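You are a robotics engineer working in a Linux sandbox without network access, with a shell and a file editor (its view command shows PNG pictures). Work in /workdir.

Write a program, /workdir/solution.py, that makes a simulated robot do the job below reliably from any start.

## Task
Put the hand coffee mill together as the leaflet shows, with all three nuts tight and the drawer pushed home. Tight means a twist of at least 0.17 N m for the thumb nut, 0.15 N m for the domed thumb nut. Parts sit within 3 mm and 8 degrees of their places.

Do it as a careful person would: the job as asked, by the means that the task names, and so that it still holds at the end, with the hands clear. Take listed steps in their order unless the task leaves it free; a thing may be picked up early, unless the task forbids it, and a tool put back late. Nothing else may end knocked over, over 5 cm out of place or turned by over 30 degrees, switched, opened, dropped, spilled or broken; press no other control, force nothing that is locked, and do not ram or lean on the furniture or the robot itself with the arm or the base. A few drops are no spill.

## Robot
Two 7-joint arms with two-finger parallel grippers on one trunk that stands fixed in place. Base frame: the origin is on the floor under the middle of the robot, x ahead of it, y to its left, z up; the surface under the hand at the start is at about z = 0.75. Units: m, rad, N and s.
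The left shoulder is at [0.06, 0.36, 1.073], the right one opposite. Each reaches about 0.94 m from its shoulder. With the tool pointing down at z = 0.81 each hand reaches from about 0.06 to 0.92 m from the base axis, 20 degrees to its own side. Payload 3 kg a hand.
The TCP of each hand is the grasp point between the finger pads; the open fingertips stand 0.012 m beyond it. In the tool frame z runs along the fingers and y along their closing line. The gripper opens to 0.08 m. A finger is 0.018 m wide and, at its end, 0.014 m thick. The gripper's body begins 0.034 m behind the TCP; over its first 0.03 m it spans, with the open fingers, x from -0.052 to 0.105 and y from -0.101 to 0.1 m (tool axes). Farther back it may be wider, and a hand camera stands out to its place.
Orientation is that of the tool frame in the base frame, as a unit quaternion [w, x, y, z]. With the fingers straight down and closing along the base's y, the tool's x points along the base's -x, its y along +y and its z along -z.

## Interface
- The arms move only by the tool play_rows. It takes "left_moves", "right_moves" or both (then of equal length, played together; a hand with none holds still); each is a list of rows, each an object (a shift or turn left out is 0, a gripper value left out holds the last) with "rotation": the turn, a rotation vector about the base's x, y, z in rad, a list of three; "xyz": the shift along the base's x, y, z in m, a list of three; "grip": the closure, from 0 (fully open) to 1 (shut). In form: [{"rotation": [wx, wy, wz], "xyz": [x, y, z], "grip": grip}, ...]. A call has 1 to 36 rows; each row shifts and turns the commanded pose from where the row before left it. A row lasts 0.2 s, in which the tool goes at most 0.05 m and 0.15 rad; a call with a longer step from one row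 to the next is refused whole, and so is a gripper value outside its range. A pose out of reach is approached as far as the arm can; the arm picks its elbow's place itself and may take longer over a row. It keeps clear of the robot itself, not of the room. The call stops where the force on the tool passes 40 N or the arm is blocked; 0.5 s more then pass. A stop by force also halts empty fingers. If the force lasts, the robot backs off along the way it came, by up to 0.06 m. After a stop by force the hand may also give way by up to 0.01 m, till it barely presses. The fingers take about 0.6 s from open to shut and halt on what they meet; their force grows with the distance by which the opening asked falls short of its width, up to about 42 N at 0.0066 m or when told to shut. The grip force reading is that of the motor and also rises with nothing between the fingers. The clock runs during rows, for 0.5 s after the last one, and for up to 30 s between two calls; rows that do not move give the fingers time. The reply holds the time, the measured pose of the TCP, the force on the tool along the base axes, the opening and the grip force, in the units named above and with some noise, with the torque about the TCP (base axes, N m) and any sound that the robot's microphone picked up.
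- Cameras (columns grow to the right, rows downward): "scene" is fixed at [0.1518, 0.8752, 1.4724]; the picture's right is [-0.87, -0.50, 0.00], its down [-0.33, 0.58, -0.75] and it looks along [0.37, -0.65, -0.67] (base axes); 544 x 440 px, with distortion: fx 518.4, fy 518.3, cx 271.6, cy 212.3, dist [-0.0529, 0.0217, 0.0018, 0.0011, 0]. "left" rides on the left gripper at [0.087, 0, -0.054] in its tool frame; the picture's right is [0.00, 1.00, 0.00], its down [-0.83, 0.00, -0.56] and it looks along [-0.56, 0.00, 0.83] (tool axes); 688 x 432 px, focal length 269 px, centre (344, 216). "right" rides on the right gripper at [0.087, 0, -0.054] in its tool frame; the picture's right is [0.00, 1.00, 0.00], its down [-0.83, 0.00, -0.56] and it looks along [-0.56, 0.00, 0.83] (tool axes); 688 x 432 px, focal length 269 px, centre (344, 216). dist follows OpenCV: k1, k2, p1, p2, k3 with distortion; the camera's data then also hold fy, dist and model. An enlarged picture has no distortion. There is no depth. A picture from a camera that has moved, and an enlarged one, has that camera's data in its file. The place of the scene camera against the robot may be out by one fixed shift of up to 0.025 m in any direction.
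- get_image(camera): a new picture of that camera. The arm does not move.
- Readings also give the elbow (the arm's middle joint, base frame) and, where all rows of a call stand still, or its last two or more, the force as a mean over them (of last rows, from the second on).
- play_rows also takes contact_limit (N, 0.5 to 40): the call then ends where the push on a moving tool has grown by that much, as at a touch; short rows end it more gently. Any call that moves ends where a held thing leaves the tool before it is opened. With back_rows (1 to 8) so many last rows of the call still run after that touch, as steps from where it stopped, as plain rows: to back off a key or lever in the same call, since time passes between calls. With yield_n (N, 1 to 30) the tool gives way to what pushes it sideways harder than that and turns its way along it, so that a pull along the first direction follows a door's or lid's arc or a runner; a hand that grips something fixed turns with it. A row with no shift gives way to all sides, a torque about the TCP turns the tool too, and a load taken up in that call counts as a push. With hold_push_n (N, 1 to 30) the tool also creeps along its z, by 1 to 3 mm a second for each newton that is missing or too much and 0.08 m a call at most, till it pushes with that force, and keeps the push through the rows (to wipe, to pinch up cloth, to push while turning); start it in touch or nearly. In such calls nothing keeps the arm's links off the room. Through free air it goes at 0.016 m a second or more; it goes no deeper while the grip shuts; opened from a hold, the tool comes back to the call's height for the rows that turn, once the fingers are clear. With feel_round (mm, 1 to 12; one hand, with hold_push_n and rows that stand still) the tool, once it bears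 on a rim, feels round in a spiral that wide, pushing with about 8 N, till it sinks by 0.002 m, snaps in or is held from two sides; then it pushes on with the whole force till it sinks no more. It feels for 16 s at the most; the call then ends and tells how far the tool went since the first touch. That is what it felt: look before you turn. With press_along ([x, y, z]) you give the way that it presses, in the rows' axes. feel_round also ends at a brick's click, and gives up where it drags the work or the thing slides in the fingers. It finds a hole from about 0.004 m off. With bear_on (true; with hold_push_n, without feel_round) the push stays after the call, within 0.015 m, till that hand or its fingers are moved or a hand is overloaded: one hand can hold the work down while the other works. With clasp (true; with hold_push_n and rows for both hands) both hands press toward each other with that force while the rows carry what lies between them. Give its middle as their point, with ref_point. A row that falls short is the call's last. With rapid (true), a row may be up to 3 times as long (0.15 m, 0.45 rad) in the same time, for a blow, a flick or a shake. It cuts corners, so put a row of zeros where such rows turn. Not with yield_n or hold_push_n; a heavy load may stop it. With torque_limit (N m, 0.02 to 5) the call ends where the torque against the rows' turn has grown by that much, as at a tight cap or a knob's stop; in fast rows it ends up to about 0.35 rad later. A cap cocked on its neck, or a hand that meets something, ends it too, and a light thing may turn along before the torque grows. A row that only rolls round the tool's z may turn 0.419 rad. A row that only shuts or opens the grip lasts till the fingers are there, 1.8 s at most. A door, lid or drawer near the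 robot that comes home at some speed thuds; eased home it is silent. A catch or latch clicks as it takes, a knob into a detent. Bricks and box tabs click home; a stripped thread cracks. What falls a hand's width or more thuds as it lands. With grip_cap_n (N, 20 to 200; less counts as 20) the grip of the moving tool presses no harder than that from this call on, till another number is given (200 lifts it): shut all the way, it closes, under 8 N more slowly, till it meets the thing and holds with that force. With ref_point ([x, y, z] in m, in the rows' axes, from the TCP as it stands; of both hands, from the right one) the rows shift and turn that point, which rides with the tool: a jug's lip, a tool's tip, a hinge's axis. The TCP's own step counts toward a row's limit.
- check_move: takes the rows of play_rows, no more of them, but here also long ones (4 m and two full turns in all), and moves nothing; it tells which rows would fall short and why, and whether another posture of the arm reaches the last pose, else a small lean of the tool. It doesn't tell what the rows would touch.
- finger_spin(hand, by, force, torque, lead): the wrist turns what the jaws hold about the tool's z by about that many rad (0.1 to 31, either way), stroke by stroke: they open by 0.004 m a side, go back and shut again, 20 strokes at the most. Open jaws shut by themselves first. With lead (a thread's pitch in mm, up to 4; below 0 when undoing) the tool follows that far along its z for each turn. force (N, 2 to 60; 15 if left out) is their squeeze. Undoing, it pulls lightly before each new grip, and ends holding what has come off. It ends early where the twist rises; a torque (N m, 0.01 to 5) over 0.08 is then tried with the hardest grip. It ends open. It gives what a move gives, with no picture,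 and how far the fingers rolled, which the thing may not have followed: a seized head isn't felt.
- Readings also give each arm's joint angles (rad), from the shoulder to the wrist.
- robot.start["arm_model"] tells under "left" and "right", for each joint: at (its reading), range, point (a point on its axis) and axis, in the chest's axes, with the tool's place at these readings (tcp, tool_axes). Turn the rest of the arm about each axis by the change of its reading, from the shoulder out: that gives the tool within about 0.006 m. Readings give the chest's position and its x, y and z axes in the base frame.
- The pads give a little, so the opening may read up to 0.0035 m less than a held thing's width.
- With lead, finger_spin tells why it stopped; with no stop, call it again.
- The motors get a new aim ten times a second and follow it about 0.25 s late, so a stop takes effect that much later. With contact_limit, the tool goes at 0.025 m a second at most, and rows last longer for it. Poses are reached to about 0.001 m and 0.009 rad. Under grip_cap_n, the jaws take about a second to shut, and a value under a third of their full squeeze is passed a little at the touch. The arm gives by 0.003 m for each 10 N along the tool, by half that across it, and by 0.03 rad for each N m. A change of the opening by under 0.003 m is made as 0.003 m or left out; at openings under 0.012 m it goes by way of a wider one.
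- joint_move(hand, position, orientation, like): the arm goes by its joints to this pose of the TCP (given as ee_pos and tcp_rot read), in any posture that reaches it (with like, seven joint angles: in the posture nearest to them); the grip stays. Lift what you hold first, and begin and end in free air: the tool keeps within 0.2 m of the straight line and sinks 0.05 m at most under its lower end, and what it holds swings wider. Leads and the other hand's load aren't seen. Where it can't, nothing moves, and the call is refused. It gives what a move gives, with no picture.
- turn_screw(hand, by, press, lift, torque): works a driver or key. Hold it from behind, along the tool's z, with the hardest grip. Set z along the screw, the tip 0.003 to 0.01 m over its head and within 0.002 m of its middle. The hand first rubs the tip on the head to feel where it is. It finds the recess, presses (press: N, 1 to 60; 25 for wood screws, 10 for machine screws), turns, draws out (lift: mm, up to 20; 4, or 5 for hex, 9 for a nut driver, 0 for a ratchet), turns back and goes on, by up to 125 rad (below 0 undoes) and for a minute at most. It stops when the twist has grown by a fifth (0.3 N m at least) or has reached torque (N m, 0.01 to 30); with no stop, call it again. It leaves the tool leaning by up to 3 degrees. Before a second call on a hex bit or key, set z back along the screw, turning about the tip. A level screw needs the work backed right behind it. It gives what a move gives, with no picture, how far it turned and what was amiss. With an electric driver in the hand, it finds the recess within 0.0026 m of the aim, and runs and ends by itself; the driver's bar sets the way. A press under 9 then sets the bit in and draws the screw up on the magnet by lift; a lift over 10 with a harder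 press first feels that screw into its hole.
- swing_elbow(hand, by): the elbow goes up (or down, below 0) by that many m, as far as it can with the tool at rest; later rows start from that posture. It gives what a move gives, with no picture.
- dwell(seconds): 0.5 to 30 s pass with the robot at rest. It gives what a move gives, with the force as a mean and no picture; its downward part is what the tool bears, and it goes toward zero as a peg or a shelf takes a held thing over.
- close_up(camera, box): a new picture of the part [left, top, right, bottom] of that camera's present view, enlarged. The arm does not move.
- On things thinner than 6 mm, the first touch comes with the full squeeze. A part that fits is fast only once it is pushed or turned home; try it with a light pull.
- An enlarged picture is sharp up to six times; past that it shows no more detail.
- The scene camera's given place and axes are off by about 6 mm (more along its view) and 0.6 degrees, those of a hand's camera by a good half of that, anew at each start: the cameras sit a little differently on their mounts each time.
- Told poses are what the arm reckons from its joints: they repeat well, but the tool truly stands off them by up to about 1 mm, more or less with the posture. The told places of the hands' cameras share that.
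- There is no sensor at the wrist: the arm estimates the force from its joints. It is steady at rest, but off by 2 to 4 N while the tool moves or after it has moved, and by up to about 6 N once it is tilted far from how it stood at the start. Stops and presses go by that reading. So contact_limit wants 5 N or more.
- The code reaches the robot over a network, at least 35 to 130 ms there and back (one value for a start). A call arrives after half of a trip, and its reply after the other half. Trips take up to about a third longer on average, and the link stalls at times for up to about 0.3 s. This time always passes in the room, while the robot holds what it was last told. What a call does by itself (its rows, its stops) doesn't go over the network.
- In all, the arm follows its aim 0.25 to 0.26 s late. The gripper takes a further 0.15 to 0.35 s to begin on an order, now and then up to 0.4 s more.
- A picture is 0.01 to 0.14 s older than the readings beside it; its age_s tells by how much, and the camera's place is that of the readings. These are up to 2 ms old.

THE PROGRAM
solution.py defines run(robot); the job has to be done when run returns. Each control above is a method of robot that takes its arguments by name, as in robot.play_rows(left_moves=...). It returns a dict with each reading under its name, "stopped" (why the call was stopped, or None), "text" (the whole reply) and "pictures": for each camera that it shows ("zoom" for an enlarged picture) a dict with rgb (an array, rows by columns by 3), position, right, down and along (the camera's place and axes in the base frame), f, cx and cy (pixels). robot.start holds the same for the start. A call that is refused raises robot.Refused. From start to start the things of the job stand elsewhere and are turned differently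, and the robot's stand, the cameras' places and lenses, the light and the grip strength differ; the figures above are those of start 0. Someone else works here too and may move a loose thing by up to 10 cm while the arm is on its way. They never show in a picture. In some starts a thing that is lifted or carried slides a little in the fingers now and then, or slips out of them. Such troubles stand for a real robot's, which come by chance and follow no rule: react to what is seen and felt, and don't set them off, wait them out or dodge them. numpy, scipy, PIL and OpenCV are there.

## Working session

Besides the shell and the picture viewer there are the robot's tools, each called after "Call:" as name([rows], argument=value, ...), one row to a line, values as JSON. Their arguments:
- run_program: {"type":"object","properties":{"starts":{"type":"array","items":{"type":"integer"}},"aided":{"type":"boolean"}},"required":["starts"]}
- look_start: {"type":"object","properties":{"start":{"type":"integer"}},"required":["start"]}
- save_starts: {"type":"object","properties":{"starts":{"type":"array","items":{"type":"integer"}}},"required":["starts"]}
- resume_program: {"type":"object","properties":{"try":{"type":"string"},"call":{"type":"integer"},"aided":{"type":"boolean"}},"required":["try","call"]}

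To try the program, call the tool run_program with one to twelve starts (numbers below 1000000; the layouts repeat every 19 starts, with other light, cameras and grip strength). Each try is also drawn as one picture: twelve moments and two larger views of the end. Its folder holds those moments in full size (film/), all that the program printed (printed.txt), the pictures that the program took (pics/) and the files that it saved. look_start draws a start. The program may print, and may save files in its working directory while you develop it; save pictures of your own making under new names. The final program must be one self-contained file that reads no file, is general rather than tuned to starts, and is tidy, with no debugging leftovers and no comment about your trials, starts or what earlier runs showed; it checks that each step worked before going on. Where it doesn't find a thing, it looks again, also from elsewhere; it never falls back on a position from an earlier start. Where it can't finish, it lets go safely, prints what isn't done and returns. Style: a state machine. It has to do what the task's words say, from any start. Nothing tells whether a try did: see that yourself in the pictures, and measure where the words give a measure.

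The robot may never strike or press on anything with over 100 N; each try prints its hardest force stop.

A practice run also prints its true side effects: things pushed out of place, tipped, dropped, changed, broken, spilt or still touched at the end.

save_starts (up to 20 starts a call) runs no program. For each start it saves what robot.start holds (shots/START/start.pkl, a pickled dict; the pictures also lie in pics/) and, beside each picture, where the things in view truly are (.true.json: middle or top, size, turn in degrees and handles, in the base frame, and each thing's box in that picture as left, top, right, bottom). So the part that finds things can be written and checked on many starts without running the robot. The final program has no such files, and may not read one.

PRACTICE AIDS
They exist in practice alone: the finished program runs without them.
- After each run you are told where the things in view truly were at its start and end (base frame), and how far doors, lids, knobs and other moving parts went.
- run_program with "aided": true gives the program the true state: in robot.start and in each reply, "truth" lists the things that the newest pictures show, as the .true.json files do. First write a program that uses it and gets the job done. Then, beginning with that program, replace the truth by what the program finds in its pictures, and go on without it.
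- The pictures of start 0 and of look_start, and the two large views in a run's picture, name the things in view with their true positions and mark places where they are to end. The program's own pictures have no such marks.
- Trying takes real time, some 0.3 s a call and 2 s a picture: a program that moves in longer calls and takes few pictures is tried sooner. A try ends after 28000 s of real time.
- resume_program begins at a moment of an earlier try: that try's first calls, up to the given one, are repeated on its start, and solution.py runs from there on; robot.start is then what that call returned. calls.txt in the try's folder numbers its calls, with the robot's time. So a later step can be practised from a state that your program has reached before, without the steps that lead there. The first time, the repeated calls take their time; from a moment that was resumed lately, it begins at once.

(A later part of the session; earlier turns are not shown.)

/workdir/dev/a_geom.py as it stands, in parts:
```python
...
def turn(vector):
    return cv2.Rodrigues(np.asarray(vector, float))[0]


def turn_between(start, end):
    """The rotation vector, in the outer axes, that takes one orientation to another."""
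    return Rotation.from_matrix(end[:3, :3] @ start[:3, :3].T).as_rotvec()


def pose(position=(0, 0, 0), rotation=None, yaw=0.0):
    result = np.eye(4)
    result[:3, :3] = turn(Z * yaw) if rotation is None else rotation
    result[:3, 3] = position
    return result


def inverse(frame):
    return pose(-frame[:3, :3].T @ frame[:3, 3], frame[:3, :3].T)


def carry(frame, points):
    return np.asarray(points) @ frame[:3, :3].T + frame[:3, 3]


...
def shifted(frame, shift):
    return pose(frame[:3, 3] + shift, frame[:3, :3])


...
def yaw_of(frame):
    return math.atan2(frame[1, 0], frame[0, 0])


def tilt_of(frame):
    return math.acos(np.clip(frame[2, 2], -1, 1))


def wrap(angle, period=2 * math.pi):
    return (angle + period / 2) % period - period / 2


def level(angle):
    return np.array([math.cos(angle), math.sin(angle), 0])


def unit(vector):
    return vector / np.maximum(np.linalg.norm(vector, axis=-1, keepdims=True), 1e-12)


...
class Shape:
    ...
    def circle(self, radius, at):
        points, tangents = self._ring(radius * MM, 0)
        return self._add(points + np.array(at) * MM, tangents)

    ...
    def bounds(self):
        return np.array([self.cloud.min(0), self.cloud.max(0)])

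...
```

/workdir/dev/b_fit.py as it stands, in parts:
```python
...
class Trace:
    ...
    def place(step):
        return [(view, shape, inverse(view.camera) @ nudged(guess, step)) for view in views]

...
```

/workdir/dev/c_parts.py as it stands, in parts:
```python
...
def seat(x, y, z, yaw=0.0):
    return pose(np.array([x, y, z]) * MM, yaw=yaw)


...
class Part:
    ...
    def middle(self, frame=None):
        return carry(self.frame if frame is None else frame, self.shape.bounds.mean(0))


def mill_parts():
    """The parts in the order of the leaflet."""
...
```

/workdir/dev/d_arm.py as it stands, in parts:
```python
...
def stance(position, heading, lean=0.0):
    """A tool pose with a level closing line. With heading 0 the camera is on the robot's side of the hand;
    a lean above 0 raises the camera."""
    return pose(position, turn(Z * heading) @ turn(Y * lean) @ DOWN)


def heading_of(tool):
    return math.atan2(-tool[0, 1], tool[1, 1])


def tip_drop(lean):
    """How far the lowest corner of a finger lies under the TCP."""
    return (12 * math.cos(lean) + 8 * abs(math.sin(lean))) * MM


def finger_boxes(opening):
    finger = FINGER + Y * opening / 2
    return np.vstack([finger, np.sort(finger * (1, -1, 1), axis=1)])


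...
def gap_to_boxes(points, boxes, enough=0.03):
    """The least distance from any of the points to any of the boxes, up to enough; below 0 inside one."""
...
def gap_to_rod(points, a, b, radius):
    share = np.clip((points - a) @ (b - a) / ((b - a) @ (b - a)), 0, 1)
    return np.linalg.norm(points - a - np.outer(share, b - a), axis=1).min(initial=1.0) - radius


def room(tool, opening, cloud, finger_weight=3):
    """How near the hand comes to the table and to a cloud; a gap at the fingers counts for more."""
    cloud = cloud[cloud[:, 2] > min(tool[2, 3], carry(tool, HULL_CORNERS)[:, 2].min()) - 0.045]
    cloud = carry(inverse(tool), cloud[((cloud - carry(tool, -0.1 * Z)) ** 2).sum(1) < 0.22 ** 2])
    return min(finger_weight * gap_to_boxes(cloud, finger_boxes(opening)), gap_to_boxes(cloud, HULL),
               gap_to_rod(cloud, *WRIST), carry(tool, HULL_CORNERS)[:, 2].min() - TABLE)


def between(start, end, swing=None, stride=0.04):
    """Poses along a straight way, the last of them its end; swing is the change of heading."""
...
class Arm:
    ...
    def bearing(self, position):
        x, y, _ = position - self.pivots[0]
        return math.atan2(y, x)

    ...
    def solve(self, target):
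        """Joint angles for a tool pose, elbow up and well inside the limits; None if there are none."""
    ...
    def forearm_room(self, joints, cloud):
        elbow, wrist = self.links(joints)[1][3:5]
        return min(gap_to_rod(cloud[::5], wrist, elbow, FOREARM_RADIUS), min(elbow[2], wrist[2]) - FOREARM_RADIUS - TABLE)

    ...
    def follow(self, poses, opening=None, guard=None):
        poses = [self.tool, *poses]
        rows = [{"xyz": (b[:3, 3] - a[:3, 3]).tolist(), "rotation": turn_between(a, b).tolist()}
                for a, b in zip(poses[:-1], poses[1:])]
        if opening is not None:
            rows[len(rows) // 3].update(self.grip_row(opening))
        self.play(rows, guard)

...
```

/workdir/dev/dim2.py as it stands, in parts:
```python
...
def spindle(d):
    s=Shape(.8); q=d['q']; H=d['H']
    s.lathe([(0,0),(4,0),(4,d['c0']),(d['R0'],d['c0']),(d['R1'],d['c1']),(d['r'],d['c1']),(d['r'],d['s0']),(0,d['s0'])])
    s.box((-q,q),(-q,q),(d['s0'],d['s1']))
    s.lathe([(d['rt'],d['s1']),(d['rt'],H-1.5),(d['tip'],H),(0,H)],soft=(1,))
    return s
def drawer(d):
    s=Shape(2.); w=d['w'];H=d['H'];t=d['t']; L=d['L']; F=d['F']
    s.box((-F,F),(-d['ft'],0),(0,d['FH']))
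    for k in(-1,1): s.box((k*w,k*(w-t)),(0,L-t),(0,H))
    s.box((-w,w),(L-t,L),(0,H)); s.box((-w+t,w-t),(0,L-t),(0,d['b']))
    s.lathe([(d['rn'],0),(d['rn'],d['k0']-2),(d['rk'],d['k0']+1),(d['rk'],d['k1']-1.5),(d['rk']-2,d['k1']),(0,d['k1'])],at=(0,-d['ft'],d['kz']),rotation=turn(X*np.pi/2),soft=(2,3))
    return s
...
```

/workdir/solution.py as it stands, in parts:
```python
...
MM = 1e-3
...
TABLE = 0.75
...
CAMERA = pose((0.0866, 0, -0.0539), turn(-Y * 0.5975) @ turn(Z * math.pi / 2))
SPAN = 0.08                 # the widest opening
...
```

```bash
cd /workdir && cat > dev/f_plan.py <<'E'


# --------------------------------------------------------------------------- planning

LEANS = (0, 0.3, -0.3, 0.55, 0.8)
HOVER = 45 * MM             # how far over a grasp the hand stops to look
SKIM = 1.2 * MM             # how near the fingertips go to what a part lies on
LEAST_ROOM, AMPLE_ROOM = 3 * MM, 15 * MM
TO_TAKE, TO_LET_GO = 13 * MM, 9 * MM        # how much wider than a part the fingers open
SCREW_OPENING = 33 * MM
STAND_OFF = 0.1             # from how far the second hand comes in to stop the crank

# A hand's hold on a part: the tool's pose in the part's axes, and the width between the fingers.
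Hold = namedtuple("Hold", "arm part grip width")
# A part's way from a hold to a goal, which is its entry on the mill or else a place on the table.
Move = namedtuple("Move", "hold goal fitting")


def lowest(shape, frame):
    return (shape.cloud @ frame[2, :3]).min() + frame[2, 3]


def grasps(part, frame, fitting):
    """The grips on a part that lies at a frame, as (cost, grip, width), the cheapest first."""
    found, floor = [], lowest(part.shape, frame) + SKIM
    for number, pinch in enumerate(part.pinches):
        if fitting and not pinch.fits:
            continue
        if pinch.closings is not None:
            closings = [frame[:3, :3] @ closing for closing in pinch.closings]
        elif abs(frame[2, 2]) > 0.95:
            closings = [frame[:3, :3] @ level(2 * math.pi * k / ROUND) for k in range(ROUND)]
        else:
            closings = [side * unit(np.cross(frame[:3, 2], Z)) for side in (-1, 1)]
        x, y, z = carry(frame, np.array(pinch.centre) * MM)
        for closing, lean, deeper in product(closings, LEANS, (0, 4)):
            tip = z - (pinch.depth + deeper) * MM
            if abs(closing[2]) < 0.3 and not (deeper and (tip < floor - 2 * MM or frame[2, 2] > 0.95)):
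                tool = stance((x, y, max(tip, floor) + tip_drop(lean)), math.atan2(-closing[0], closing[1]), lean)
                found.append(((12 * abs(lean) + 0.5 * number) * MM, inverse(frame) @ tool, pinch.width * MM))
    return sorted(found, key=lambda entry: entry[0])


def straddles(part, frame, tool, width):
    """Whether the open hand can come down over a part and close on nothing but the place meant."""
    cloud = carry(inverse(tool) @ frame, part.shape.cloud)
    return (gap_to_boxes(cloud, finger_boxes(width + 1.5 * MM), MM) > 0
            and gap_to_boxes(cloud, HULL, 4 * MM) > 2.5 * MM
            and all(gap_to_boxes(cloud - tool[2, :3] * rise, finger_boxes(min(width + TO_TAKE, SPAN)), MM) > 0.3 * MM
                    for rise in (0, 10 * MM, 25 * MM)))


def toppled(shape, rotation, axis):
    """How a shape that is let go in this orientation comes to lie, rolling about a level axis; None if in doubt."""
    angles = np.radians(np.arange(-120, 121, 2))
    ups = np.array([rotation.T @ turn(-axis * angle) @ Z for angle in angles])
    heights = -((shape.cloud - shape.cloud.mean(0)) @ ups.T).min(0)
    ends = []
    for i in (len(angles) // 2 - 2, len(angles) // 2 + 2):
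        while 0 < i < len(angles) - 1 and min(heights[i - 1], heights[i + 1]) < heights[i]:
            i += 1 if heights[i + 1] < heights[i - 1] else -1
        ends.append(angles[i])
    return turn(axis * ends[0]) @ rotation if abs(ends[0] - ends[1]) < 0.05 and abs(ends[0]) < 0.7 else None


def longest_run(flags):
    """The start and the length of the longest run of true flags round a circle."""
    best = (0, 0)
    for start in range(len(flags)):
        length = next((k for k in range(len(flags)) if not flags[(start + k) % len(flags)]), len(flags))
        best = max(best, (length, start))
    return best[::-1]


class Bench:
    """What is known of the table top, and the ways that the arms can take over it."""

    def __init__(self, left, right):
        self.left, self.right = left, right
        self.parts = mill_parts()
        self.case, self.spindle, self.ring, self.hopper, *self.nuts, self.collar, self.crank, self.dome, self.drawer = \
            self.parts
        self.fixed = np.zeros((0, 3))       # everything on the table that is no part of the mill

    def cloud(self, *without):
        return np.vstack([self.fixed, *(part.cloud for part in self.parts if part.known and part not in without)])

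    def place_case(self, frame):
        for part in self.parts:
            if part.mounted:
                part.frame = frame @ inverse(self.case.frame) @ part.frame
        self.case.frame = frame

    def entries(self, part):
        """The poses, all alike, in which a part can enter the mill."""
        first, count = self.case.frame @ part.entry, part.symmetry
        if part is self.crank:
            first, count = pose(first[:3, 3], yaw=yaw_of(self.spindle.frame)), 4
        return [first @ pose(yaw=2 * math.pi * k / count) for k in range(count)]

    def way(self, part):
        return self.case.frame[:3, :3] @ part.way

    # ---- taking and placing

    @staticmethod
    def ease(arm, tools, opening, cloud):
        """A score for the room and the reach of an arm at the first of these tool poses; None if it lacks either."""
        gap = room(tools[0], opening, cloud)
        if gap < LEAST_ROOM:
            return None
        slack = 0.6
        for tool in tools:
            joints = arm.solve(tool)
            if joints is None or arm.forearm_room(joints, cloud) < AMPLE_ROOM:
                return None
            slack = min(slack, arm.slack(joints))
        return min(gap, AMPLE_ROOM) + 10 * MM * slack

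    def taking(self, hold, frame, cloud):
        tool = frame @ hold.grip
        if not straddles(hold.part, frame, tool, hold.width):
            return None
        return self.ease(hold.arm, [tool, shifted(tool, Z * HOVER)], min(hold.width + TO_TAKE, SPAN), cloud)

    def landing(self, hold, cloud, scores):
        """The best entry for a held part, with its score; scores keeps what was worked out before."""
        back, best = self.way(hold.part) * hold.part.gates[0] * MM, (None, None)
        for entry in self.entries(hold.part):
            tool = entry @ hold.grip
            key = (hold.arm.side, *np.round(tool[:3] * [30, 30, 30, 1000]).astype(int).flat)
            if key not in scores:
                tools = [tool, shifted(tool, back), shifted(tool, back + Z * 0.03)]
                lane = room(tools[1], hold.width, cloud) > LEAST_ROOM
                scores[key] = self.ease(hold.arm, tools, hold.width + TO_LET_GO, cloud) if lane else None
            if scores[key] is not None and (best[0] is None or scores[key] > best[0]):
                best = scores[key], entry
        return best

    def direct(self, arm, part, frame, scores, any_will_do=False):
        """The best move that takes a part from a frame straight onto the mill, if there is one."""
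        cloud, best = self.cloud(part), (-math.inf, None)
        for cost, grip, width in grasps(part, frame, True):
            if 2 * (AMPLE_ROOM + 6 * MM) - cost <= best[0] or (any_will_do and best[1]):
                break
            hold = Hold(arm, part, grip, width)
            there, entry = self.landing(hold, cloud, scores)
            here = None if there is None else self.taking(hold, frame, cloud)
            if here is not None:
                swing = abs(wrap(heading_of(entry @ grip) - heading_of(frame @ grip)))
                best = max(best, (here + there - cost - 0.3 * MM * swing, Move(hold, entry, True)), key=lambda e: e[0])
        return best[1]

    def free_spots(self, near, cloud):
        """A few places on the table, well apart, with much room about them and not far from a point."""
        grid = np.array(list(product(np.arange(0.38, 0.72, 0.02), np.arange(-0.1, 0.66, 0.02))))
        gaps = cKDTree(cloud[:, :2]).query(grid)[0]
        spots = []
        for i in np.argsort(0.12 * np.linalg.norm(grid - near[:2], axis=1) - np.minimum(gaps, 0.16)):
            if len(spots) < 4 and all(np.linalg.norm(grid[i] - spot) > 0.09 for spot in spots):
                spots.append(grid[i])
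        return spots

    @staticmethod
    def lay_down(hold):
        """The lean at which a held part is best put on the table, and how it then comes to lie at heading 0."""
        shape, up, best = hold.part.shape, hold.grip[2, :3], (math.inf, None, None)
        for lean in (math.atan2(up[0], -up[2]), *np.arange(-0.45, 0.96, 0.07)):
            tool = stance((0, 0, 0), 0, lean)
            frame = tool @ inverse(hold.grip)
            floor = lowest(shape, frame)
            clear = carry(tool, HULL_CORNERS)[:, 2].min() - floor > 4 * MM and -tip_drop(lean) - floor > -1.5 * MM
            lying = toppled(shape, frame[:3, :3], Y) if clear and abs(lean) < 1.1 else None
            if lying is not None:
                tilt = math.acos(np.clip(abs(lying[2, 2]) if hold.part.reversible else lying[2, 2], -1, 1))
                cost = tilt + 0.4 * np.linalg.norm(turn_between(frame, lying))
                best = min(best, (cost, lean, lying), key=lambda entry: entry[0])
        return best

    def set_downs(self, hold, spots, cloud, heading):
        """Places on the table for a held part, as (its pose when let go, its pose at rest)."""
        _, lean, lying = self.lay_down(hold)
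        shape = hold.part.shape
        for spot, swing in product(spots if lean is not None else (), sorted(np.arange(-6, 6) * math.pi / 6, key=abs)):
            poses = []
            for frame in (stance((0, 0, 0), 0, lean) @ inverse(hold.grip), pose(rotation=lying)):
                frame = pose(yaw=heading + swing) @ frame
                poses.append(shifted(frame, [*spot - hold.part.middle(frame)[:2], TABLE - lowest(shape, frame)]))
            tool = poses[0] @ hold.grip
            if (gap_to_boxes(carry(inverse(poses[0]), cloud), shape.bounds[None]) > AMPLE_ROOM
                    and self.ease(hold.arm, [tool, shifted(tool, Z * HOVER)], hold.width + TO_LET_GO, cloud)):
                yield poses

    def staged(self, arm, part, scores):
        """A move that puts a part on the table more upright, or else where it can be taken straight to the mill."""
        cloud, options = self.cloud(part), []
        for cost, grip, width in grasps(part, part.frame, False):
            hold = Hold(arm, part, grip, width)
            ease = self.taking(hold, part.frame, cloud)
            if ease is not None:
                options.append((cost - ease + 0.05 * self.lay_down(hold)[0], hold))
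        spots = self.free_spots(part.middle(), cloud)
        for _, hold in sorted(options, key=lambda entry: entry[0])[:6]:
            for goal, lying in islice(self.set_downs(hold, spots, cloud, heading_of(part.frame @ hold.grip)), 16):
                if tilt_of(lying) < tilt_of(part.frame) - 0.5 or self.direct(arm, part, lying, scores, True):
                    return Move(hold, goal, False)
        return None

    def aside(self, arm, part):
        """A move that takes a loose part to a free place."""
        cloud = self.cloud(part)
        spots = self.free_spots(part.middle(), self.cloud())
        for _, grip, width in grasps(part, part.frame, False):
            hold = Hold(arm, part, grip, width)
            if self.taking(hold, part.frame, cloud):
                for goal, _ in self.set_downs(hold, spots, cloud, heading_of(part.frame @ grip)):
                    return Move(hold, goal, False)
        return None

    def moves(self, part):
        """Moves that bring a part nearer to its place, the better kinds first; None for a kind that has none."""
        scores = {}
        for arm in (self.left, self.right):
            yield self.direct(arm, part, part.frame, scores)
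            yield self.staged(arm, part, scores)
        for other in sorted(self.parts[1:], key=lambda other: np.linalg.norm(other.middle() - part.middle())):
            if other is not part and not other.mounted and np.linalg.norm(other.middle() - part.middle()) < 0.16:
                yield self.aside(self.left, other)

    # ---- screwing and pushing

    @staticmethod
    def screw_tool(part, position, heading):
        pinch = part.pinches[0]
        return stance(position + Z * ((pinch.centre[2] - pinch.depth) * MM + tip_drop(0)), heading)

    def window(self, part, cloud, need=6 * MM):
        """The heading at which a stroke on a nut begins, and how far it can go from there."""
        home = carry(self.case.frame @ part.entry, -Z * part.rest_of_way * MM)
        step, flags = 2 * math.pi / 42, []
        for k in range(42):
            tool = self.screw_tool(part, home, -k * step)
            flags.append(room(tool, SCREW_OPENING, cloud) > need and self.left.solve(tool) is not None)
        start, length = longest_run(flags)
        sweep = min((length - 1) * step, 1.8)
        return -(start + (length - 1) / 2) * step + sweep / 2, sweep

    def brake(self, cloud, avoid=None):
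        """A pose in which the right hand's shut fingers stand in the way of the crank's knob, and the domed nut's
        window beside that hand."""
        centre = carry(self.case.frame, Z * 0.168)
        towards = self.right.bearing(centre) + math.pi
        for aside, lean in product((0, 0.4, -0.4, 0.8, -0.8, 1.2), (-1.0, -0.8)):
            side = towards + aside
            tool = stance(centre + 0.085 * level(side) + Z * tip_drop(lean), side + math.pi, lean)
            clear = avoid is None or abs(wrap(side - avoid)) > 0.5
            if clear and self.ease(self.right, [tool, tool @ pose(-Z * STAND_OFF)], 0, cloud):
                other = self.right.cloud(tool, self.right.solve(tool), 0)
                other = other[other[:, 2] > centre[2] + 0.02]
                start, sweep = self.window(self.dome, np.vstack([cloud, other]), 22 * MM)
                if sweep > 0.85:
                    return tool, side, start, sweep
        return None

    def pusher(self, cloud):
        """An arm, and the pose in which its shut fingers touch the knob of the drawer when that is home."""
        knob = self.case.frame @ self.drawer.entry @ seat(0, self.drawer.rest_of_way - 26.8, 19.5)
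        back = self.way(self.drawer) * (self.drawer.rest_of_way + 12) * MM
        for arm, lean in product((self.left, self.right), (-0.45, 0.85)):
            tool = stance((0, 0, 0), -math.copysign(math.pi / 2, lean), lean)
            tool = knob @ shifted(tool, -carry(tool, (math.copysign(9.3, lean) * MM, 0, 12 * MM)))
            tools = [tool, shifted(tool, back), shifted(tool, back + Z * HOVER)]
            if self.ease(arm, tools, 0, cloud) and room(tools[1], 0, cloud) > LEAST_ROOM:
                return arm, tool
        return None

    # ---- the case's place

    def workable(self, frame):
        """Whether every later step has room and is within reach with the case at this frame."""
        lane = np.array([[(-48, -220, 5), (48, -64, 60)]]) * MM
        if gap_to_boxes(carry(inverse(frame), self.fixed), lane) < 8 * MM:
            return False
        mill = [carry(frame @ part.entry, part.shape.cloud) for part in (self.spindle, self.hopper)]
        cloud = np.vstack([self.fixed[np.linalg.norm(self.fixed - frame[:3, 3], axis=1) < 0.5],
                           carry(frame, self.case.shape.cloud), *mill])
        before, self.case.frame = self.case.frame, frame
        holds = (Hold(arm, self.drawer, grip, width) for arm in (self.left, self.right)
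                 for _, grip, width in grasps(self.drawer, np.eye(4), True))
        answer = (self.pusher(cloud) and any(self.landing(hold, cloud, {})[0] for hold in holds)
                  and all(self.window(nut, cloud)[1] > 0.85 for nut in self.nuts) and self.brake(cloud))
        self.case.frame = before
        return bool(answer)

    def relocation(self):
        """The least move that brings the bare case to a workable place."""
        case, cloud = self.case, self.cloud(self.case)
        holds = [Hold(self.left, case, grip, width) for _, grip, width in grasps(case, case.frame, False)]
        holds = list(islice((hold for hold in holds if self.taking(hold, case.frame, cloud)), 8))
        others, outline = cKDTree(cloud[:, :2]), case.shape.cloud[case.shape.cloud[:, 2] == 0][::3]
        steps = np.arange(-0.33, 0.34, 0.03)
        options = product(steps, steps, np.radians(np.arange(-180, 180, 15)))
        for dx, dy, swing in sorted(options, key=lambda option: math.hypot(*option[:2]) + 0.06 * abs(option[2])):
            goal = pose(case.frame[:3, 3] + (dx, dy, 0), yaw=yaw_of(case.frame) + swing)
            if (goal[0, 3] < 0.38 or not 0 < goal[1, 3] < 0.5
                    or others.query(carry(goal, outline)[:, :2], distance_upper_bound=0.03)[0].min() < 0.022):
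                continue
            if self.workable(goal) and all(self.workable(shifted(goal, 0.008 * way)) for way in (X, Y, -Y)):
                for hold in holds:
                    tool = goal @ hold.grip
                    if self.ease(self.left, [tool, shifted(tool, Z * HOVER)], hold.width + TO_LET_GO, cloud):
                        return Move(hold, goal, False)
        return None

    # ---- ways through the air

    def viewpoints(self, arm, target, distance, heading, opening, *without):
        """Tool poses whose camera has a point in plain sight from this distance, near a heading."""
        cloud = self.cloud()
        for aside, lean in product(sorted(np.arange(-8, 8) * math.pi / 8, key=abs), (0, 0.3, -0.3)):
            tool = stance((0, 0, 0), heading + aside, lean)
            tool = shifted(tool, target - carry(tool @ CAMERA, Z * distance))
            eye = (tool @ CAMERA)[:3, 3]
            if (gap_to_rod(self.cloud(*without), target + 0.03 * unit(eye - target), eye, 0.01) > 0
                    and room(tool, opening, cloud, 1) > AMPLE_ROOM and self.ease(arm, [tool], opening, cloud)):
                yield tool

    def route(self, arm, goal, opening, cloud, hold):
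        """Poses that lead an arm over everything to a goal; a load is kept low. None if the arm cannot follow."""
        def clear(tool):
            if room(tool, opening, cloud, 1) < (AMPLE_ROOM if hold else 22 * MM):
                return False
            if hold is None:
                return tool[2, 3] > TABLE + 0.035
            frame, shape = tool @ inverse(hold.grip), hold.part.shape
            return (lowest(shape, frame) > TABLE + 12 * MM
                    and gap_to_boxes(carry(inverse(frame), cloud), shape.bounds[None]) > 12 * MM)

        start = arm.tool
        short = wrap(heading_of(goal) - heading_of(start))
        for swing in (short, short - math.copysign(2 * math.pi, short)):
            poses = [start, *between(start, goal, swing, 0.03)]
            if arm.track(poses[1:]) is None:
                continue
            heights = [min(start[2, 3], goal[2, 3]) if hold else tool[2, 3] for tool in poses]
            for i, tool in enumerate(poses):
                while heights[i] < TABLE + 0.5 and not clear(shifted(tool, Z * (heights[i] - tool[2, 3]))):
                    heights[i] += 0.008
            heights = np.array([max(heights[max(i - 1, 0):i + 2]) for i in range(len(poses))])
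            heights[[0, -1]] = np.maximum(heights[[0, -1]], (start[2, 3], goal[2, 3]))
            heights = np.minimum(np.maximum.accumulate(heights), np.maximum.accumulate(heights[::-1])[::-1])
            way = [start]
            for tool in (*(shifted(tool, Z * (z - tool[2, 3])) for tool, z in zip(poses, heights)), goal):
                if not np.allclose(tool, way[-1], atol=1e-5):
                    way += between(way[-1], tool, stride=0.045 if len(way) > 1 else 0.02)
            track = arm.track(way[1:])
            if track is not None and all(arm.forearm_room(joints, cloud) > 0 for joints in track[::2]):
                return way[1:] if not track or abs(track[-1][2]) < 1.1 else None
        return None
E
```

```text
(no output)
```

```bash
cd /workdir && ls -la . dev && wc -l dev/*.py && cat dev/a_geom.py dev/b_fit.py
```

```text
.:
total 3644
drwxr-xr-x  7 agent agent    4096 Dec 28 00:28 .
drwxr-xr-x 22 root  root     4096 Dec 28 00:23 ..
drwxr-xr-x  2 agent agent    4096 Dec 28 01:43 dev
-rw-r--r--  1 agent agent  173119 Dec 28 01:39 m1.png
-rw-r--r--  1 agent agent 1224976 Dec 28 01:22 m2.png
-rw-r--r--  1 agent agent 2263023 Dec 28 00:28 m3.png
drwxr-xr-x  2 agent agent    4096 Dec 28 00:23 pics
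drwxr-xr-x 34 agent agent    4096 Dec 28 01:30 runs
drwxr-xr-x 21 agent agent    4096 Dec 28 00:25 shots
-rw-r--r--  1 agent agent   31946 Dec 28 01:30 solution.py
drwxr-xr-x  3 agent agent    4096 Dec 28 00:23 start0

dev:
total 176
drwxr-xr-x 2 agent agent  4096 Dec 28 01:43 .
drwxr-xr-x 7 agent agent  4096 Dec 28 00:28 ..
-rw-r--r-- 1 agent agent  9016 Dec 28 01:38 a_geom.py
-rw-r--r-- 1 agent agent  8790 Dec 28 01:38 b_fit.py
-rw-r--r-- 1 agent agent  7943 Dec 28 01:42 c_parts.py
-rw-r--r-- 1 agent agent 12253 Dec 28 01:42 d_arm.py
-rw-r--r-- 1 agent agent  6107 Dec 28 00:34 dim2.py
-rw-r--r-- 1 agent agent  2360 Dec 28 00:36 dim3.py
-rw-r--r-- 1 agent agent  4468 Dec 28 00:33 dimfit.py
-rw-r--r-- 1 agent agent  8765 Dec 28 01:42 e_find.py
-rw-r--r-- 1 agent agent 19828 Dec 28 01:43 f_plan.py
-rw-r--r-- 1 agent agent  1626 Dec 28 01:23 lay.py
-rw-r--r-- 1 agent agent  2320 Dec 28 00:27 lib0.py
-rw-r--r-- 1 agent agent   714 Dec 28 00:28 mont.py
-rw-r--r-- 1 agent agent   631 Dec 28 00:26 mosaic.py
-rw-r--r-- 1 agent agent   256 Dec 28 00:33 mount0.npy
-rw-r--r-- 1 agent agent  2140 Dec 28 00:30 rect.py
-rw-r--r-- 1 agent agent   342 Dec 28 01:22 sv.py
-rw-r--r-- 1 agent agent  1114 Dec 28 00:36 t1.py
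-rw-r--r-- 1 agent agent  1606 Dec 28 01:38 t2.py
-rw-r--r-- 1 agent agent  1631 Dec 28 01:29 t3.py
-rw-r--r-- 1 agent agent  1331 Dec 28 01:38 t4.py
-rw-r--r-- 1 agent agent  6546 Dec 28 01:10 x1.py
-rw-r--r-- 1 agent agent  1289 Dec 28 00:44 x2.py
-rw-r--r-- 1 agent agent  3152 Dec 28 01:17 x3.py
-rw-r--r-- 1 agent agent   969 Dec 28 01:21 x4.py
-rw-r--r-- 1 agent agent   888 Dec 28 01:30 x5.py
-rw-r--r-- 1 agent agent  1263 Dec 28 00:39 z_debug.py
   219 dev/a_geom.py
   173 dev/b_fit.py
   170 dev/c_parts.py
   266 dev/d_arm.py
    92 dev/dim2.py
    36 dev/dim3.py
    75 dev/dimfit.py
   154 dev/e_find.py
   359 dev/f_plan.py
    30 dev/lay.py
    50 dev/lib0.py
    13 dev/mont.py
    14 dev/mosaic.py
    40 dev/rect.py
     8 dev/sv.py
    17 dev/t1.py
    23 dev/t2.py
    26 dev/t3.py
    22 dev/t4.py
   105 dev/x1.py
    23 dev/x2.py
    47 dev/x3.py
    16 dev/x4.py
    16 dev/x5.py
    20 dev/z_debug.py
  2014 total
import math
from collections import Counter, namedtuple
from dataclasses import dataclass
from enum import Enum, auto
from functools import cached_property
from itertools import islice, product

import cv2
import numpy as np
from scipy.spatial import ConvexHull, cKDTree
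from scipy.spatial.transform import Rotation

MM = 1e-3
X, Y, Z = np.eye(3)
TABLE = 0.75


class Setback(Exception):
    """A step did not go as planned."""


# --------------------------------------------------------------------------- poses

def turn(vector):
    return cv2.Rodrigues(np.asarray(vector, float))[0]


def turn_between(start, end):
    """The rotation vector, in the outer axes, that takes one orientation to another."""
    return Rotation.from_matrix(end[:3, :3] @ start[:3, :3].T).as_rotvec()


def pose(position=(0, 0, 0), rotation=None, yaw=0.0):
    result = np.eye(4)
    result[:3, :3] = turn(Z * yaw) if rotation is None else rotation
    result[:3, 3] = position
    return result


def inverse(frame):
    return pose(-frame[:3, :3].T @ frame[:3, 3], frame[:3, :3].T)


def carry(frame, points):
    return np.asarray(points) @ frame[:3, :3].T + frame[:3, 3]


def nudged(frame, step):
    """The frame shifted by step[:3] and turned about its origin by step[3:], in the outer axes."""
    return pose(frame[:3, 3] + step[:3], turn(step[3:]) @ frame[:3, :3])


def shifted(frame, shift):
    return pose(frame[:3, 3] + shift, frame[:3, :3])


def apart(one, other):
    return np.linalg.norm(one[:3, 3] - other[:3, 3])


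def yaw_of(frame):
    return math.atan2(frame[1, 0], frame[0, 0])


def tilt_of(frame):
    return math.acos(np.clip(frame[2, 2], -1, 1))


def wrap(angle, period=2 * math.pi):
    return (angle + period / 2) % period - period / 2


def level(angle):
    return np.array([math.cos(angle), math.sin(angle), 0])


def unit(vector):
    return vector / np.maximum(np.linalg.norm(vector, axis=-1, keepdims=True), 1e-12)


# --------------------------------------------------------------------------- shapes

class Shape:
    """A rigid thing made of turned and box-shaped solids, with the edges that a camera sees of it.

    Measures are given in mm and kept in m.
    """

    def __init__(self, spacing=1.0):
        self.spacing = spacing * MM
        self.points, self.tangents = np.zeros((0, 3)), np.zeros((0, 3))
        self.lathes, self.boxes = [], []

    def _add(self, points, tangents):
        self.points = np.vstack([self.points, points])
        self.tangents = np.vstack([self.tangents, np.broadcast_to(tangents, points.shape)])
        return self

    def _shares(self, length, least=2):
        count = max(least, int(length / self.spacing))
        return (np.arange(count) + 0.5) / count

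    def _ring(self, radius, height):
        angle = 2 * math.pi * self._shares(2 * math.pi * radius, 12)
        out = np.stack([np.cos(angle), np.sin(angle), 0 * angle], 1)
        return out * radius + Z * height, np.cross(Z, out)

    def line(self, *corners):
        for a, b in zip(np.array(corners[:-1]) * MM, np.array(corners[1:]) * MM):
            self._add(a + np.outer(self._shares(np.linalg.norm(b - a)), b - a), unit(b - a))
        return self

    def circle(self, radius, at):
        points, tangents = self._ring(radius * MM, 0)
        return self._add(points + np.array(at) * MM, tangents)

    def box(self, xs, ys, zs, edges=True):
        self.boxes.append(np.sort([xs, ys, zs]).T * MM)
        if edges:
            for z in zs:
                self.line(*[(xs[i], ys[j], z) for i, j in ((0, 0), (0, 1), (1, 1), (1, 0), (0, 0))])
            for x in xs:
                for y in ys:
                    self.line((x, y, zs[0]), (x, y, zs[1]))
        return self

    def lathe(self, profile, at=(0, 0, 0), rotation=None, soft=()):
        """A turned solid from its (radius, height) corners; the soft ones show only in outline."""
        frame = pose(np.array(at) * MM, rotation)
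        profile = np.array(profile) * MM
        self.lathes.append((frame, profile, soft))
        for i, (radius, height) in enumerate(profile):
            closes = i == len(profile) - 1 and np.allclose(profile[0], profile[-1])
            if radius > 0 and i not in soft and not closes:
                points, tangents = self._ring(radius, height)
                self._add(carry(frame, points), tangents @ frame[:3, :3].T)
        return self

    def _outlines(self, eye):
        """Where the sight lines from the eye graze the turned solids."""
        for frame, profile, soft in self.lathes:
            e = carry(inverse(frame), eye)
            far, bearing = max(math.hypot(e[0], e[1]), 1e-9), math.atan2(e[1], e[0])
            rise, flare = np.diff(profile[:, 1]), np.diff(profile[:, 0])
            for (r, z), dr, dz in zip(profile, flare, rise):
                cosine = (r + dr / dz * (e[2] - z)) / far if abs(dz) > 0.4 * MM else 2
                for angle in (bearing + s * math.acos(cosine) for s in (-1, 1) if abs(cosine) < 1):
                    along = level(angle) * dr + Z * dz
                    points = level(angle) * r + Z * z + np.outer(self._shares(math.hypot(dr, dz), 1), along)
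                    yield carry(frame, points), np.tile(frame[:3, :3] @ unit(along), (len(points), 1))
            for i in soft:
                points, tangents = self._ring(*profile[i])
                out, sight = np.cross(tangents, Z), e - points
                before, after = (((out * rise[k] - Z * flare[k]) * sight).sum(1) for k in (i - 1, i))
                grazed = before * after < 0
                yield carry(frame, points[grazed]), tangents[grazed] @ frame[:3, :3].T

    @cached_property
    def cloud(self):
        """Points all over the surface, for keeping clear of it."""
        gap, patches = 3 * max(self.spacing, 1.6 * MM), []
        for low, high in self.boxes:
            ticks = [np.linspace(a, b, 2 + int((b - a) / gap)) for a, b in zip(low, high)]
            grid = np.stack(np.meshgrid(*ticks), -1).reshape(-1, 3)
            patches.append(grid[((grid == low) | (grid == high)).any(1)])
        for frame, profile, _ in self.lathes:
            for a, b in zip(profile[:-1], profile[1:]):
                for radius, height in np.linspace(a, b, 2 + int(np.linalg.norm(b - a) / gap))[1:]:
                    angle = np.linspace(0, 2 * math.pi, 6 + int(2 * math.pi * radius / gap), endpoint=False)
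                    ring = np.stack([radius * np.cos(angle), radius * np.sin(angle), height + 0 * angle], 1)
                    patches.append(carry(frame, ring))
        return np.vstack(patches)

    @cached_property
    def bounds(self):
        return np.array([self.cloud.min(0), self.cloud.max(0)])

    def hides(self, points, eye):
        """Which of the points this shape hides from the eye."""
        middle, radius = self.bounds.mean(0), np.linalg.norm(np.ptp(self.bounds, axis=0)) / 2
        hidden = np.linalg.norm(np.cross(unit(eye - points), middle - eye), axis=1) < radius
        if hidden.any():
            hidden[hidden] = self._blocks(points[hidden], eye)
        return hidden

    def _blocks(self, points, eye):
        skin = 0.6 * MM
        ways = unit(eye - points)
        reach = np.linalg.norm(eye - points, axis=1)
        hidden = np.zeros(len(points), bool)
        with np.errstate(divide="ignore", invalid="ignore"):
            for low, high in self.boxes:
                a, b = (low + 0.05 * MM - points) / ways, (high - 0.05 * MM - points) / ways
                enter, leave = np.minimum(a, b).max(1), np.maximum(a, b).min(1)
                hidden |= (leave > np.maximum(enter, skin)) & (enter < reach)
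            for frame, profile, _ in self.lathes:
                o, d = carry(inverse(frame), points), ways @ frame[:3, :3]
                oo, od, dd = ((u[:, :2] * v[:, :2]).sum(1) for u, v in ((o, o), (o, d), (d, d)))
                for (r0, z0), (r1, z1) in zip(profile[:-1], profile[1:]):
                    if abs(z1 - z0) < 1e-6:
                        t = (z0 - o[:, 2]) / d[:, 2]
                        r = np.sqrt(oo + 2 * t * od + t * t * dd)
                        hidden |= (t > skin) & (t < reach) & ((r - r0) * (r - r1) < 0)
                        continue
                    slope = (r1 - r0) / (z1 - z0)
                    r, dr = r0 + slope * (o[:, 2] - z0), slope * d[:, 2]
                    a, b, c = dd - dr * dr, od - r * dr, oo - r * r
                    root = np.sqrt(b * b - a * c)
                    for t in ((-b - root) / a, (-b + root) / a):
                        z = o[:, 2] + t * d[:, 2]
                        hidden |= (t > skin) & (t < reach) & ((z - z0) * (z - z1) < 0)
        return hidden

    def edges(self, eye):
        """The edge points that are seen from the eye, with their directions."""
        found = [(self.points, self.tangents), *self._outlines(eye)]
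        points, tangents = (np.vstack(column) for column in zip(*found))
        seen = ~self.hides(points, eye)
        return points[seen], tangents[seen]


# --------------------------------------------------------------------------- pictures and fitting

class View:
    """A picture, the place of its camera, and the things known to stand in front of it."""

    def __init__(self, picture, mount=None):
        self.rgb = picture["rgb"]
        self.f = picture["f"]
        self.centre = np.array([picture["cx"], picture["cy"]]) - 0.5
        axes = np.array([picture["right"], picture["down"], picture["along"]]).T
        self.told = pose(picture["position"], Rotation.from_matrix(axes).as_matrix())
        self.camera = self.told if mount is None else self.told @ mount
        self.screens = []
        self._reduced = {}

    def reduced(self, n):
        """The picture, its dark parts lifted, halved n times."""
        if n not in self._reduced:
            image = np.sqrt(self.rgb.astype(np.float32) / 255)
            if n:
                image = cv2.resize(image, None, fx=0.5 ** n, fy=0.5 ** n, interpolation=cv2.INTER_AREA)
            self._reduced[n] = cv2.GaussianBlur(image, (0, 0), 0.7)
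        return self._reduced[n]

    def pixels(self, seen):
        """Where points that are given in the camera's axes lie in the picture."""
        return self.centre + self.f * seen[..., :2] / np.maximum(seen[..., 2:], 1e-3)

    def project(self, points):
        return self.pixels(carry(inverse(self.camera), points))

    def inside(self, pixels, margin=3):
        size = np.array(self.rgb.shape[1::-1])
        return ((pixels > margin) & (pixels < size - 1 - margin)).all(-1)

    def shows(self, points, own=None):
        """Which of these points lie in the picture and behind none of its screens but their own."""
        shown = self.inside(self.project(points))
        for shape, frame in self.screens:
            if shape is not own:
                back = inverse(frame)
                shown[shown] = ~shape.hides(carry(back, points[shown]), carry(back, self.camera[:3, 3]))
        return shown

    @cached_property
    def unmasked(self):
        """Where the picture is not covered by the hand, which is its first screen."""
        mask = np.ones(self.rgb.shape[:2], np.uint8)
        shape, frame = self.screens[0]
        for box in shape.boxes:
            corners = carry(inverse(self.camera) @ frame, list(product(*box.T)))
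            cv2.fillConvexPoly(mask, cv2.convexHull(self.pixels(corners).clip(-9999, 9999).astype(np.int32)), 0)
        return cv2.erode(mask, np.ones((15, 15)))

    @property
    def white(self):
        """The colour of the brighter part of the picture, to measure tints against."""
        colours = self.rgb[self.unmasked > 0][::7].astype(float)
        return np.median(colours[colours.sum(1) > np.percentile(colours.sum(1), 60)], 0)

    def tint(self, shape, frame, white):
        """The logarithms of red and of blue over green on a shape; None if too little of it shows."""
        points = shape.cloud[::len(shape.cloud) // 200 + 1]
        points = carry(frame, points[~shape.hides(points, carry(inverse(frame), self.camera[:3, 3]))])
        points = points[self.shows(points, shape)]
        if len(points) < 10:
            return None
        red, green, blue = np.log((255 * np.median(self.sample(self.project(points)), 0) ** 2 + 3) / white)
        return np.array([red - green, blue - green])

    def sample(self, pixels, n=0):
        grid = ((pixels + 0.5) * 0.5 ** n - 0.5).astype(np.float32)
        flat = grid.reshape(len(grid), -1, 2)
        values = cv2.remap(self.reduced(n), flat, None, cv2.INTER_LINEAR, borderMode=cv2.BORDER_REPLICATE)
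        return values.reshape(grid.shape[:-1] + (3,))


class Trace:
    """A shape's edge points in one view, and the picture's edges that run near each of them."""

    FAINT = 0.005

    def __init__(self, view, shape, relative, reach):
        self.view = view
        points, tangents = shape.edges(inverse(relative)[:3, 3])
        ways = view.pixels(carry(relative, points + tangents * 0.1 * MM)) - view.pixels(carry(relative, points))
        size = view.f * MM / np.maximum(carry(relative, points)[:, 2], 1e-3)
        keep = view.shows(carry(view.camera @ relative, points), shape)
        keep &= np.linalg.norm(ways, axis=1) > 0.03 * size
        self.points, self.size, ways = points[keep], size[keep] / MM, unit(ways[keep])
        self.share = keep.mean() if len(keep) else 0.0
        self.normals = ways[:, ::-1] * [1, -1]
        self.pixels = view.pixels(carry(relative, self.points))
        self.offsets, self.weights, self.grain = np.zeros((0, 1)), np.zeros((0, 1)), 1
        if len(self.points):
            self._search(ways, reach * np.median(self.size))

    def _search(self, ways, reach):
        n = int(np.clip(math.ceil(math.log2(max(reach, 1) / 12)), 0, 3))
        self.grain = 2 ** n
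        span = int(reach / self.grain) + 4
        across = np.arange(-span, span + 1)[None, :, None, None] * self.normals[:, None, None]
        along = np.arange(-2, 3)[None, None, :, None] * ways[:, None, None]
        strip = self.view.sample(self.pixels[:, None, None] + (across + along) * self.grain, n).mean(2)
        slope = np.linalg.norm(strip[:, 2:] - strip[:, :-2], axis=2) / 2
        left, mid, right = slope[:, :-2], slope[:, 1:-1], slope[:, 2:]
        peaks = np.where((mid > left) & (mid >= right), mid, 0)
        fine = 0.5 * (left - right) / np.minimum(left - 2 * mid + right, -1e-9)
        best = np.argsort(-peaks, axis=1)[:, :4]
        peaks = np.take_along_axis(peaks, best, 1)
        self.offsets = (best - span + 2 + np.take_along_axis(np.clip(fine, -1, 1), best, 1)) * self.grain
        self.weights = peaks ** 2 / (peaks ** 2 + (2 * self.FAINT) ** 2) * np.sqrt(peaks / (peaks[:, :1] + 1e-9))

    def moved(self, relative):
        return ((self.view.pixels(carry(relative, self.points)) - self.pixels) * self.normals).sum(1)

    def likeness(self, moved, width):
        """For each point and each edge near it, how well they agree; and the width used, in pixels."""
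        width = np.hypot(width * self.size, 0.6 * self.grain)[:, None]
        return self.weights * np.exp(-0.5 * ((self.offsets - moved[:, None]) / width) ** 2), width[:, 0]


def adjust(place, start, leeway, reach):
    """Finds the numbers that lay shapes best onto the edges in their views.

    place(numbers) lists (view, shape, the shape's pose in the camera's axes); leeway tells how far each
    number is expected to stray from its start. Returns the numbers and the share of edges that were met.
    """
    start, leeway = np.array(start, float), np.array(leeway, float)
    free = np.flatnonzero(leeway)
    numbers, fine = start.copy(), 0.12 * MM
    stages = [reach * 0.4 ** k for k in range(8) if reach * 0.4 ** k > 1.1 * MM] + [0.8 * MM, 0.5 * MM]
    for stage in stages:
        traces = [Trace(view, shape, relative, stage) for view, shape, relative in place(numbers)]
        slopes = []
        for i in free:
            tried = place(numbers + 1e-5 * (np.arange(len(numbers)) == i))
            slopes.append(np.concatenate([t.moved(r) for t, (_, _, r) in zip(traces, tried)]) / 1e-5)
        slopes = np.array(slopes).reshape(len(free), -1).T
        ends = np.cumsum([len(t.points) for t in traces])[:-1]
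        step, pull = np.zeros(len(free)), 20 / leeway[free] ** 2
        for width in np.geomspace(0.5 * stage, max(0.2 * stage, fine), 6):
            aims, trust = [], []
            for trace, moved in zip(traces, np.split(slopes @ step, ends)):
                likeness, pixels = trace.likeness(moved, width)
                total = likeness.sum(1)
                aims.append((likeness * trace.offsets).sum(1) / np.maximum(total, 1e-9))
                trust.append(total / (total + 0.15) / pixels ** 2)
            aims, trust = np.concatenate(aims), np.concatenate(trust)
            step = np.linalg.solve(slopes.T @ (slopes * trust[:, None]) + np.diag(pull),
                                   slopes.T @ (trust * aims) - pull * (numbers - start)[free])
        numbers[free] += step
    return numbers, support(place(numbers))


def support(placed, width=0.2 * MM):
    traces = [Trace(view, shape, relative, 3 * width) for view, shape, relative in placed]
    met = np.concatenate([t.likeness(np.zeros(len(t.points)), width)[0].max(1) for t in traces])
    return met.sum() / max(len(met), 20)


def locate(shape, views, guess, leeway, reach):
    """The pose of a shape near a guess, and the share of its edges that the views show there.

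    The leeway lists how far the guess may be out along and about the base's axes.
    """
    def place(step):
        return [(view, shape, inverse(view.camera) @ nudged(guess, step)) for view in views]

    step, met = adjust(place, np.zeros(6), leeway, reach)
    return nudged(guess, step), met
```

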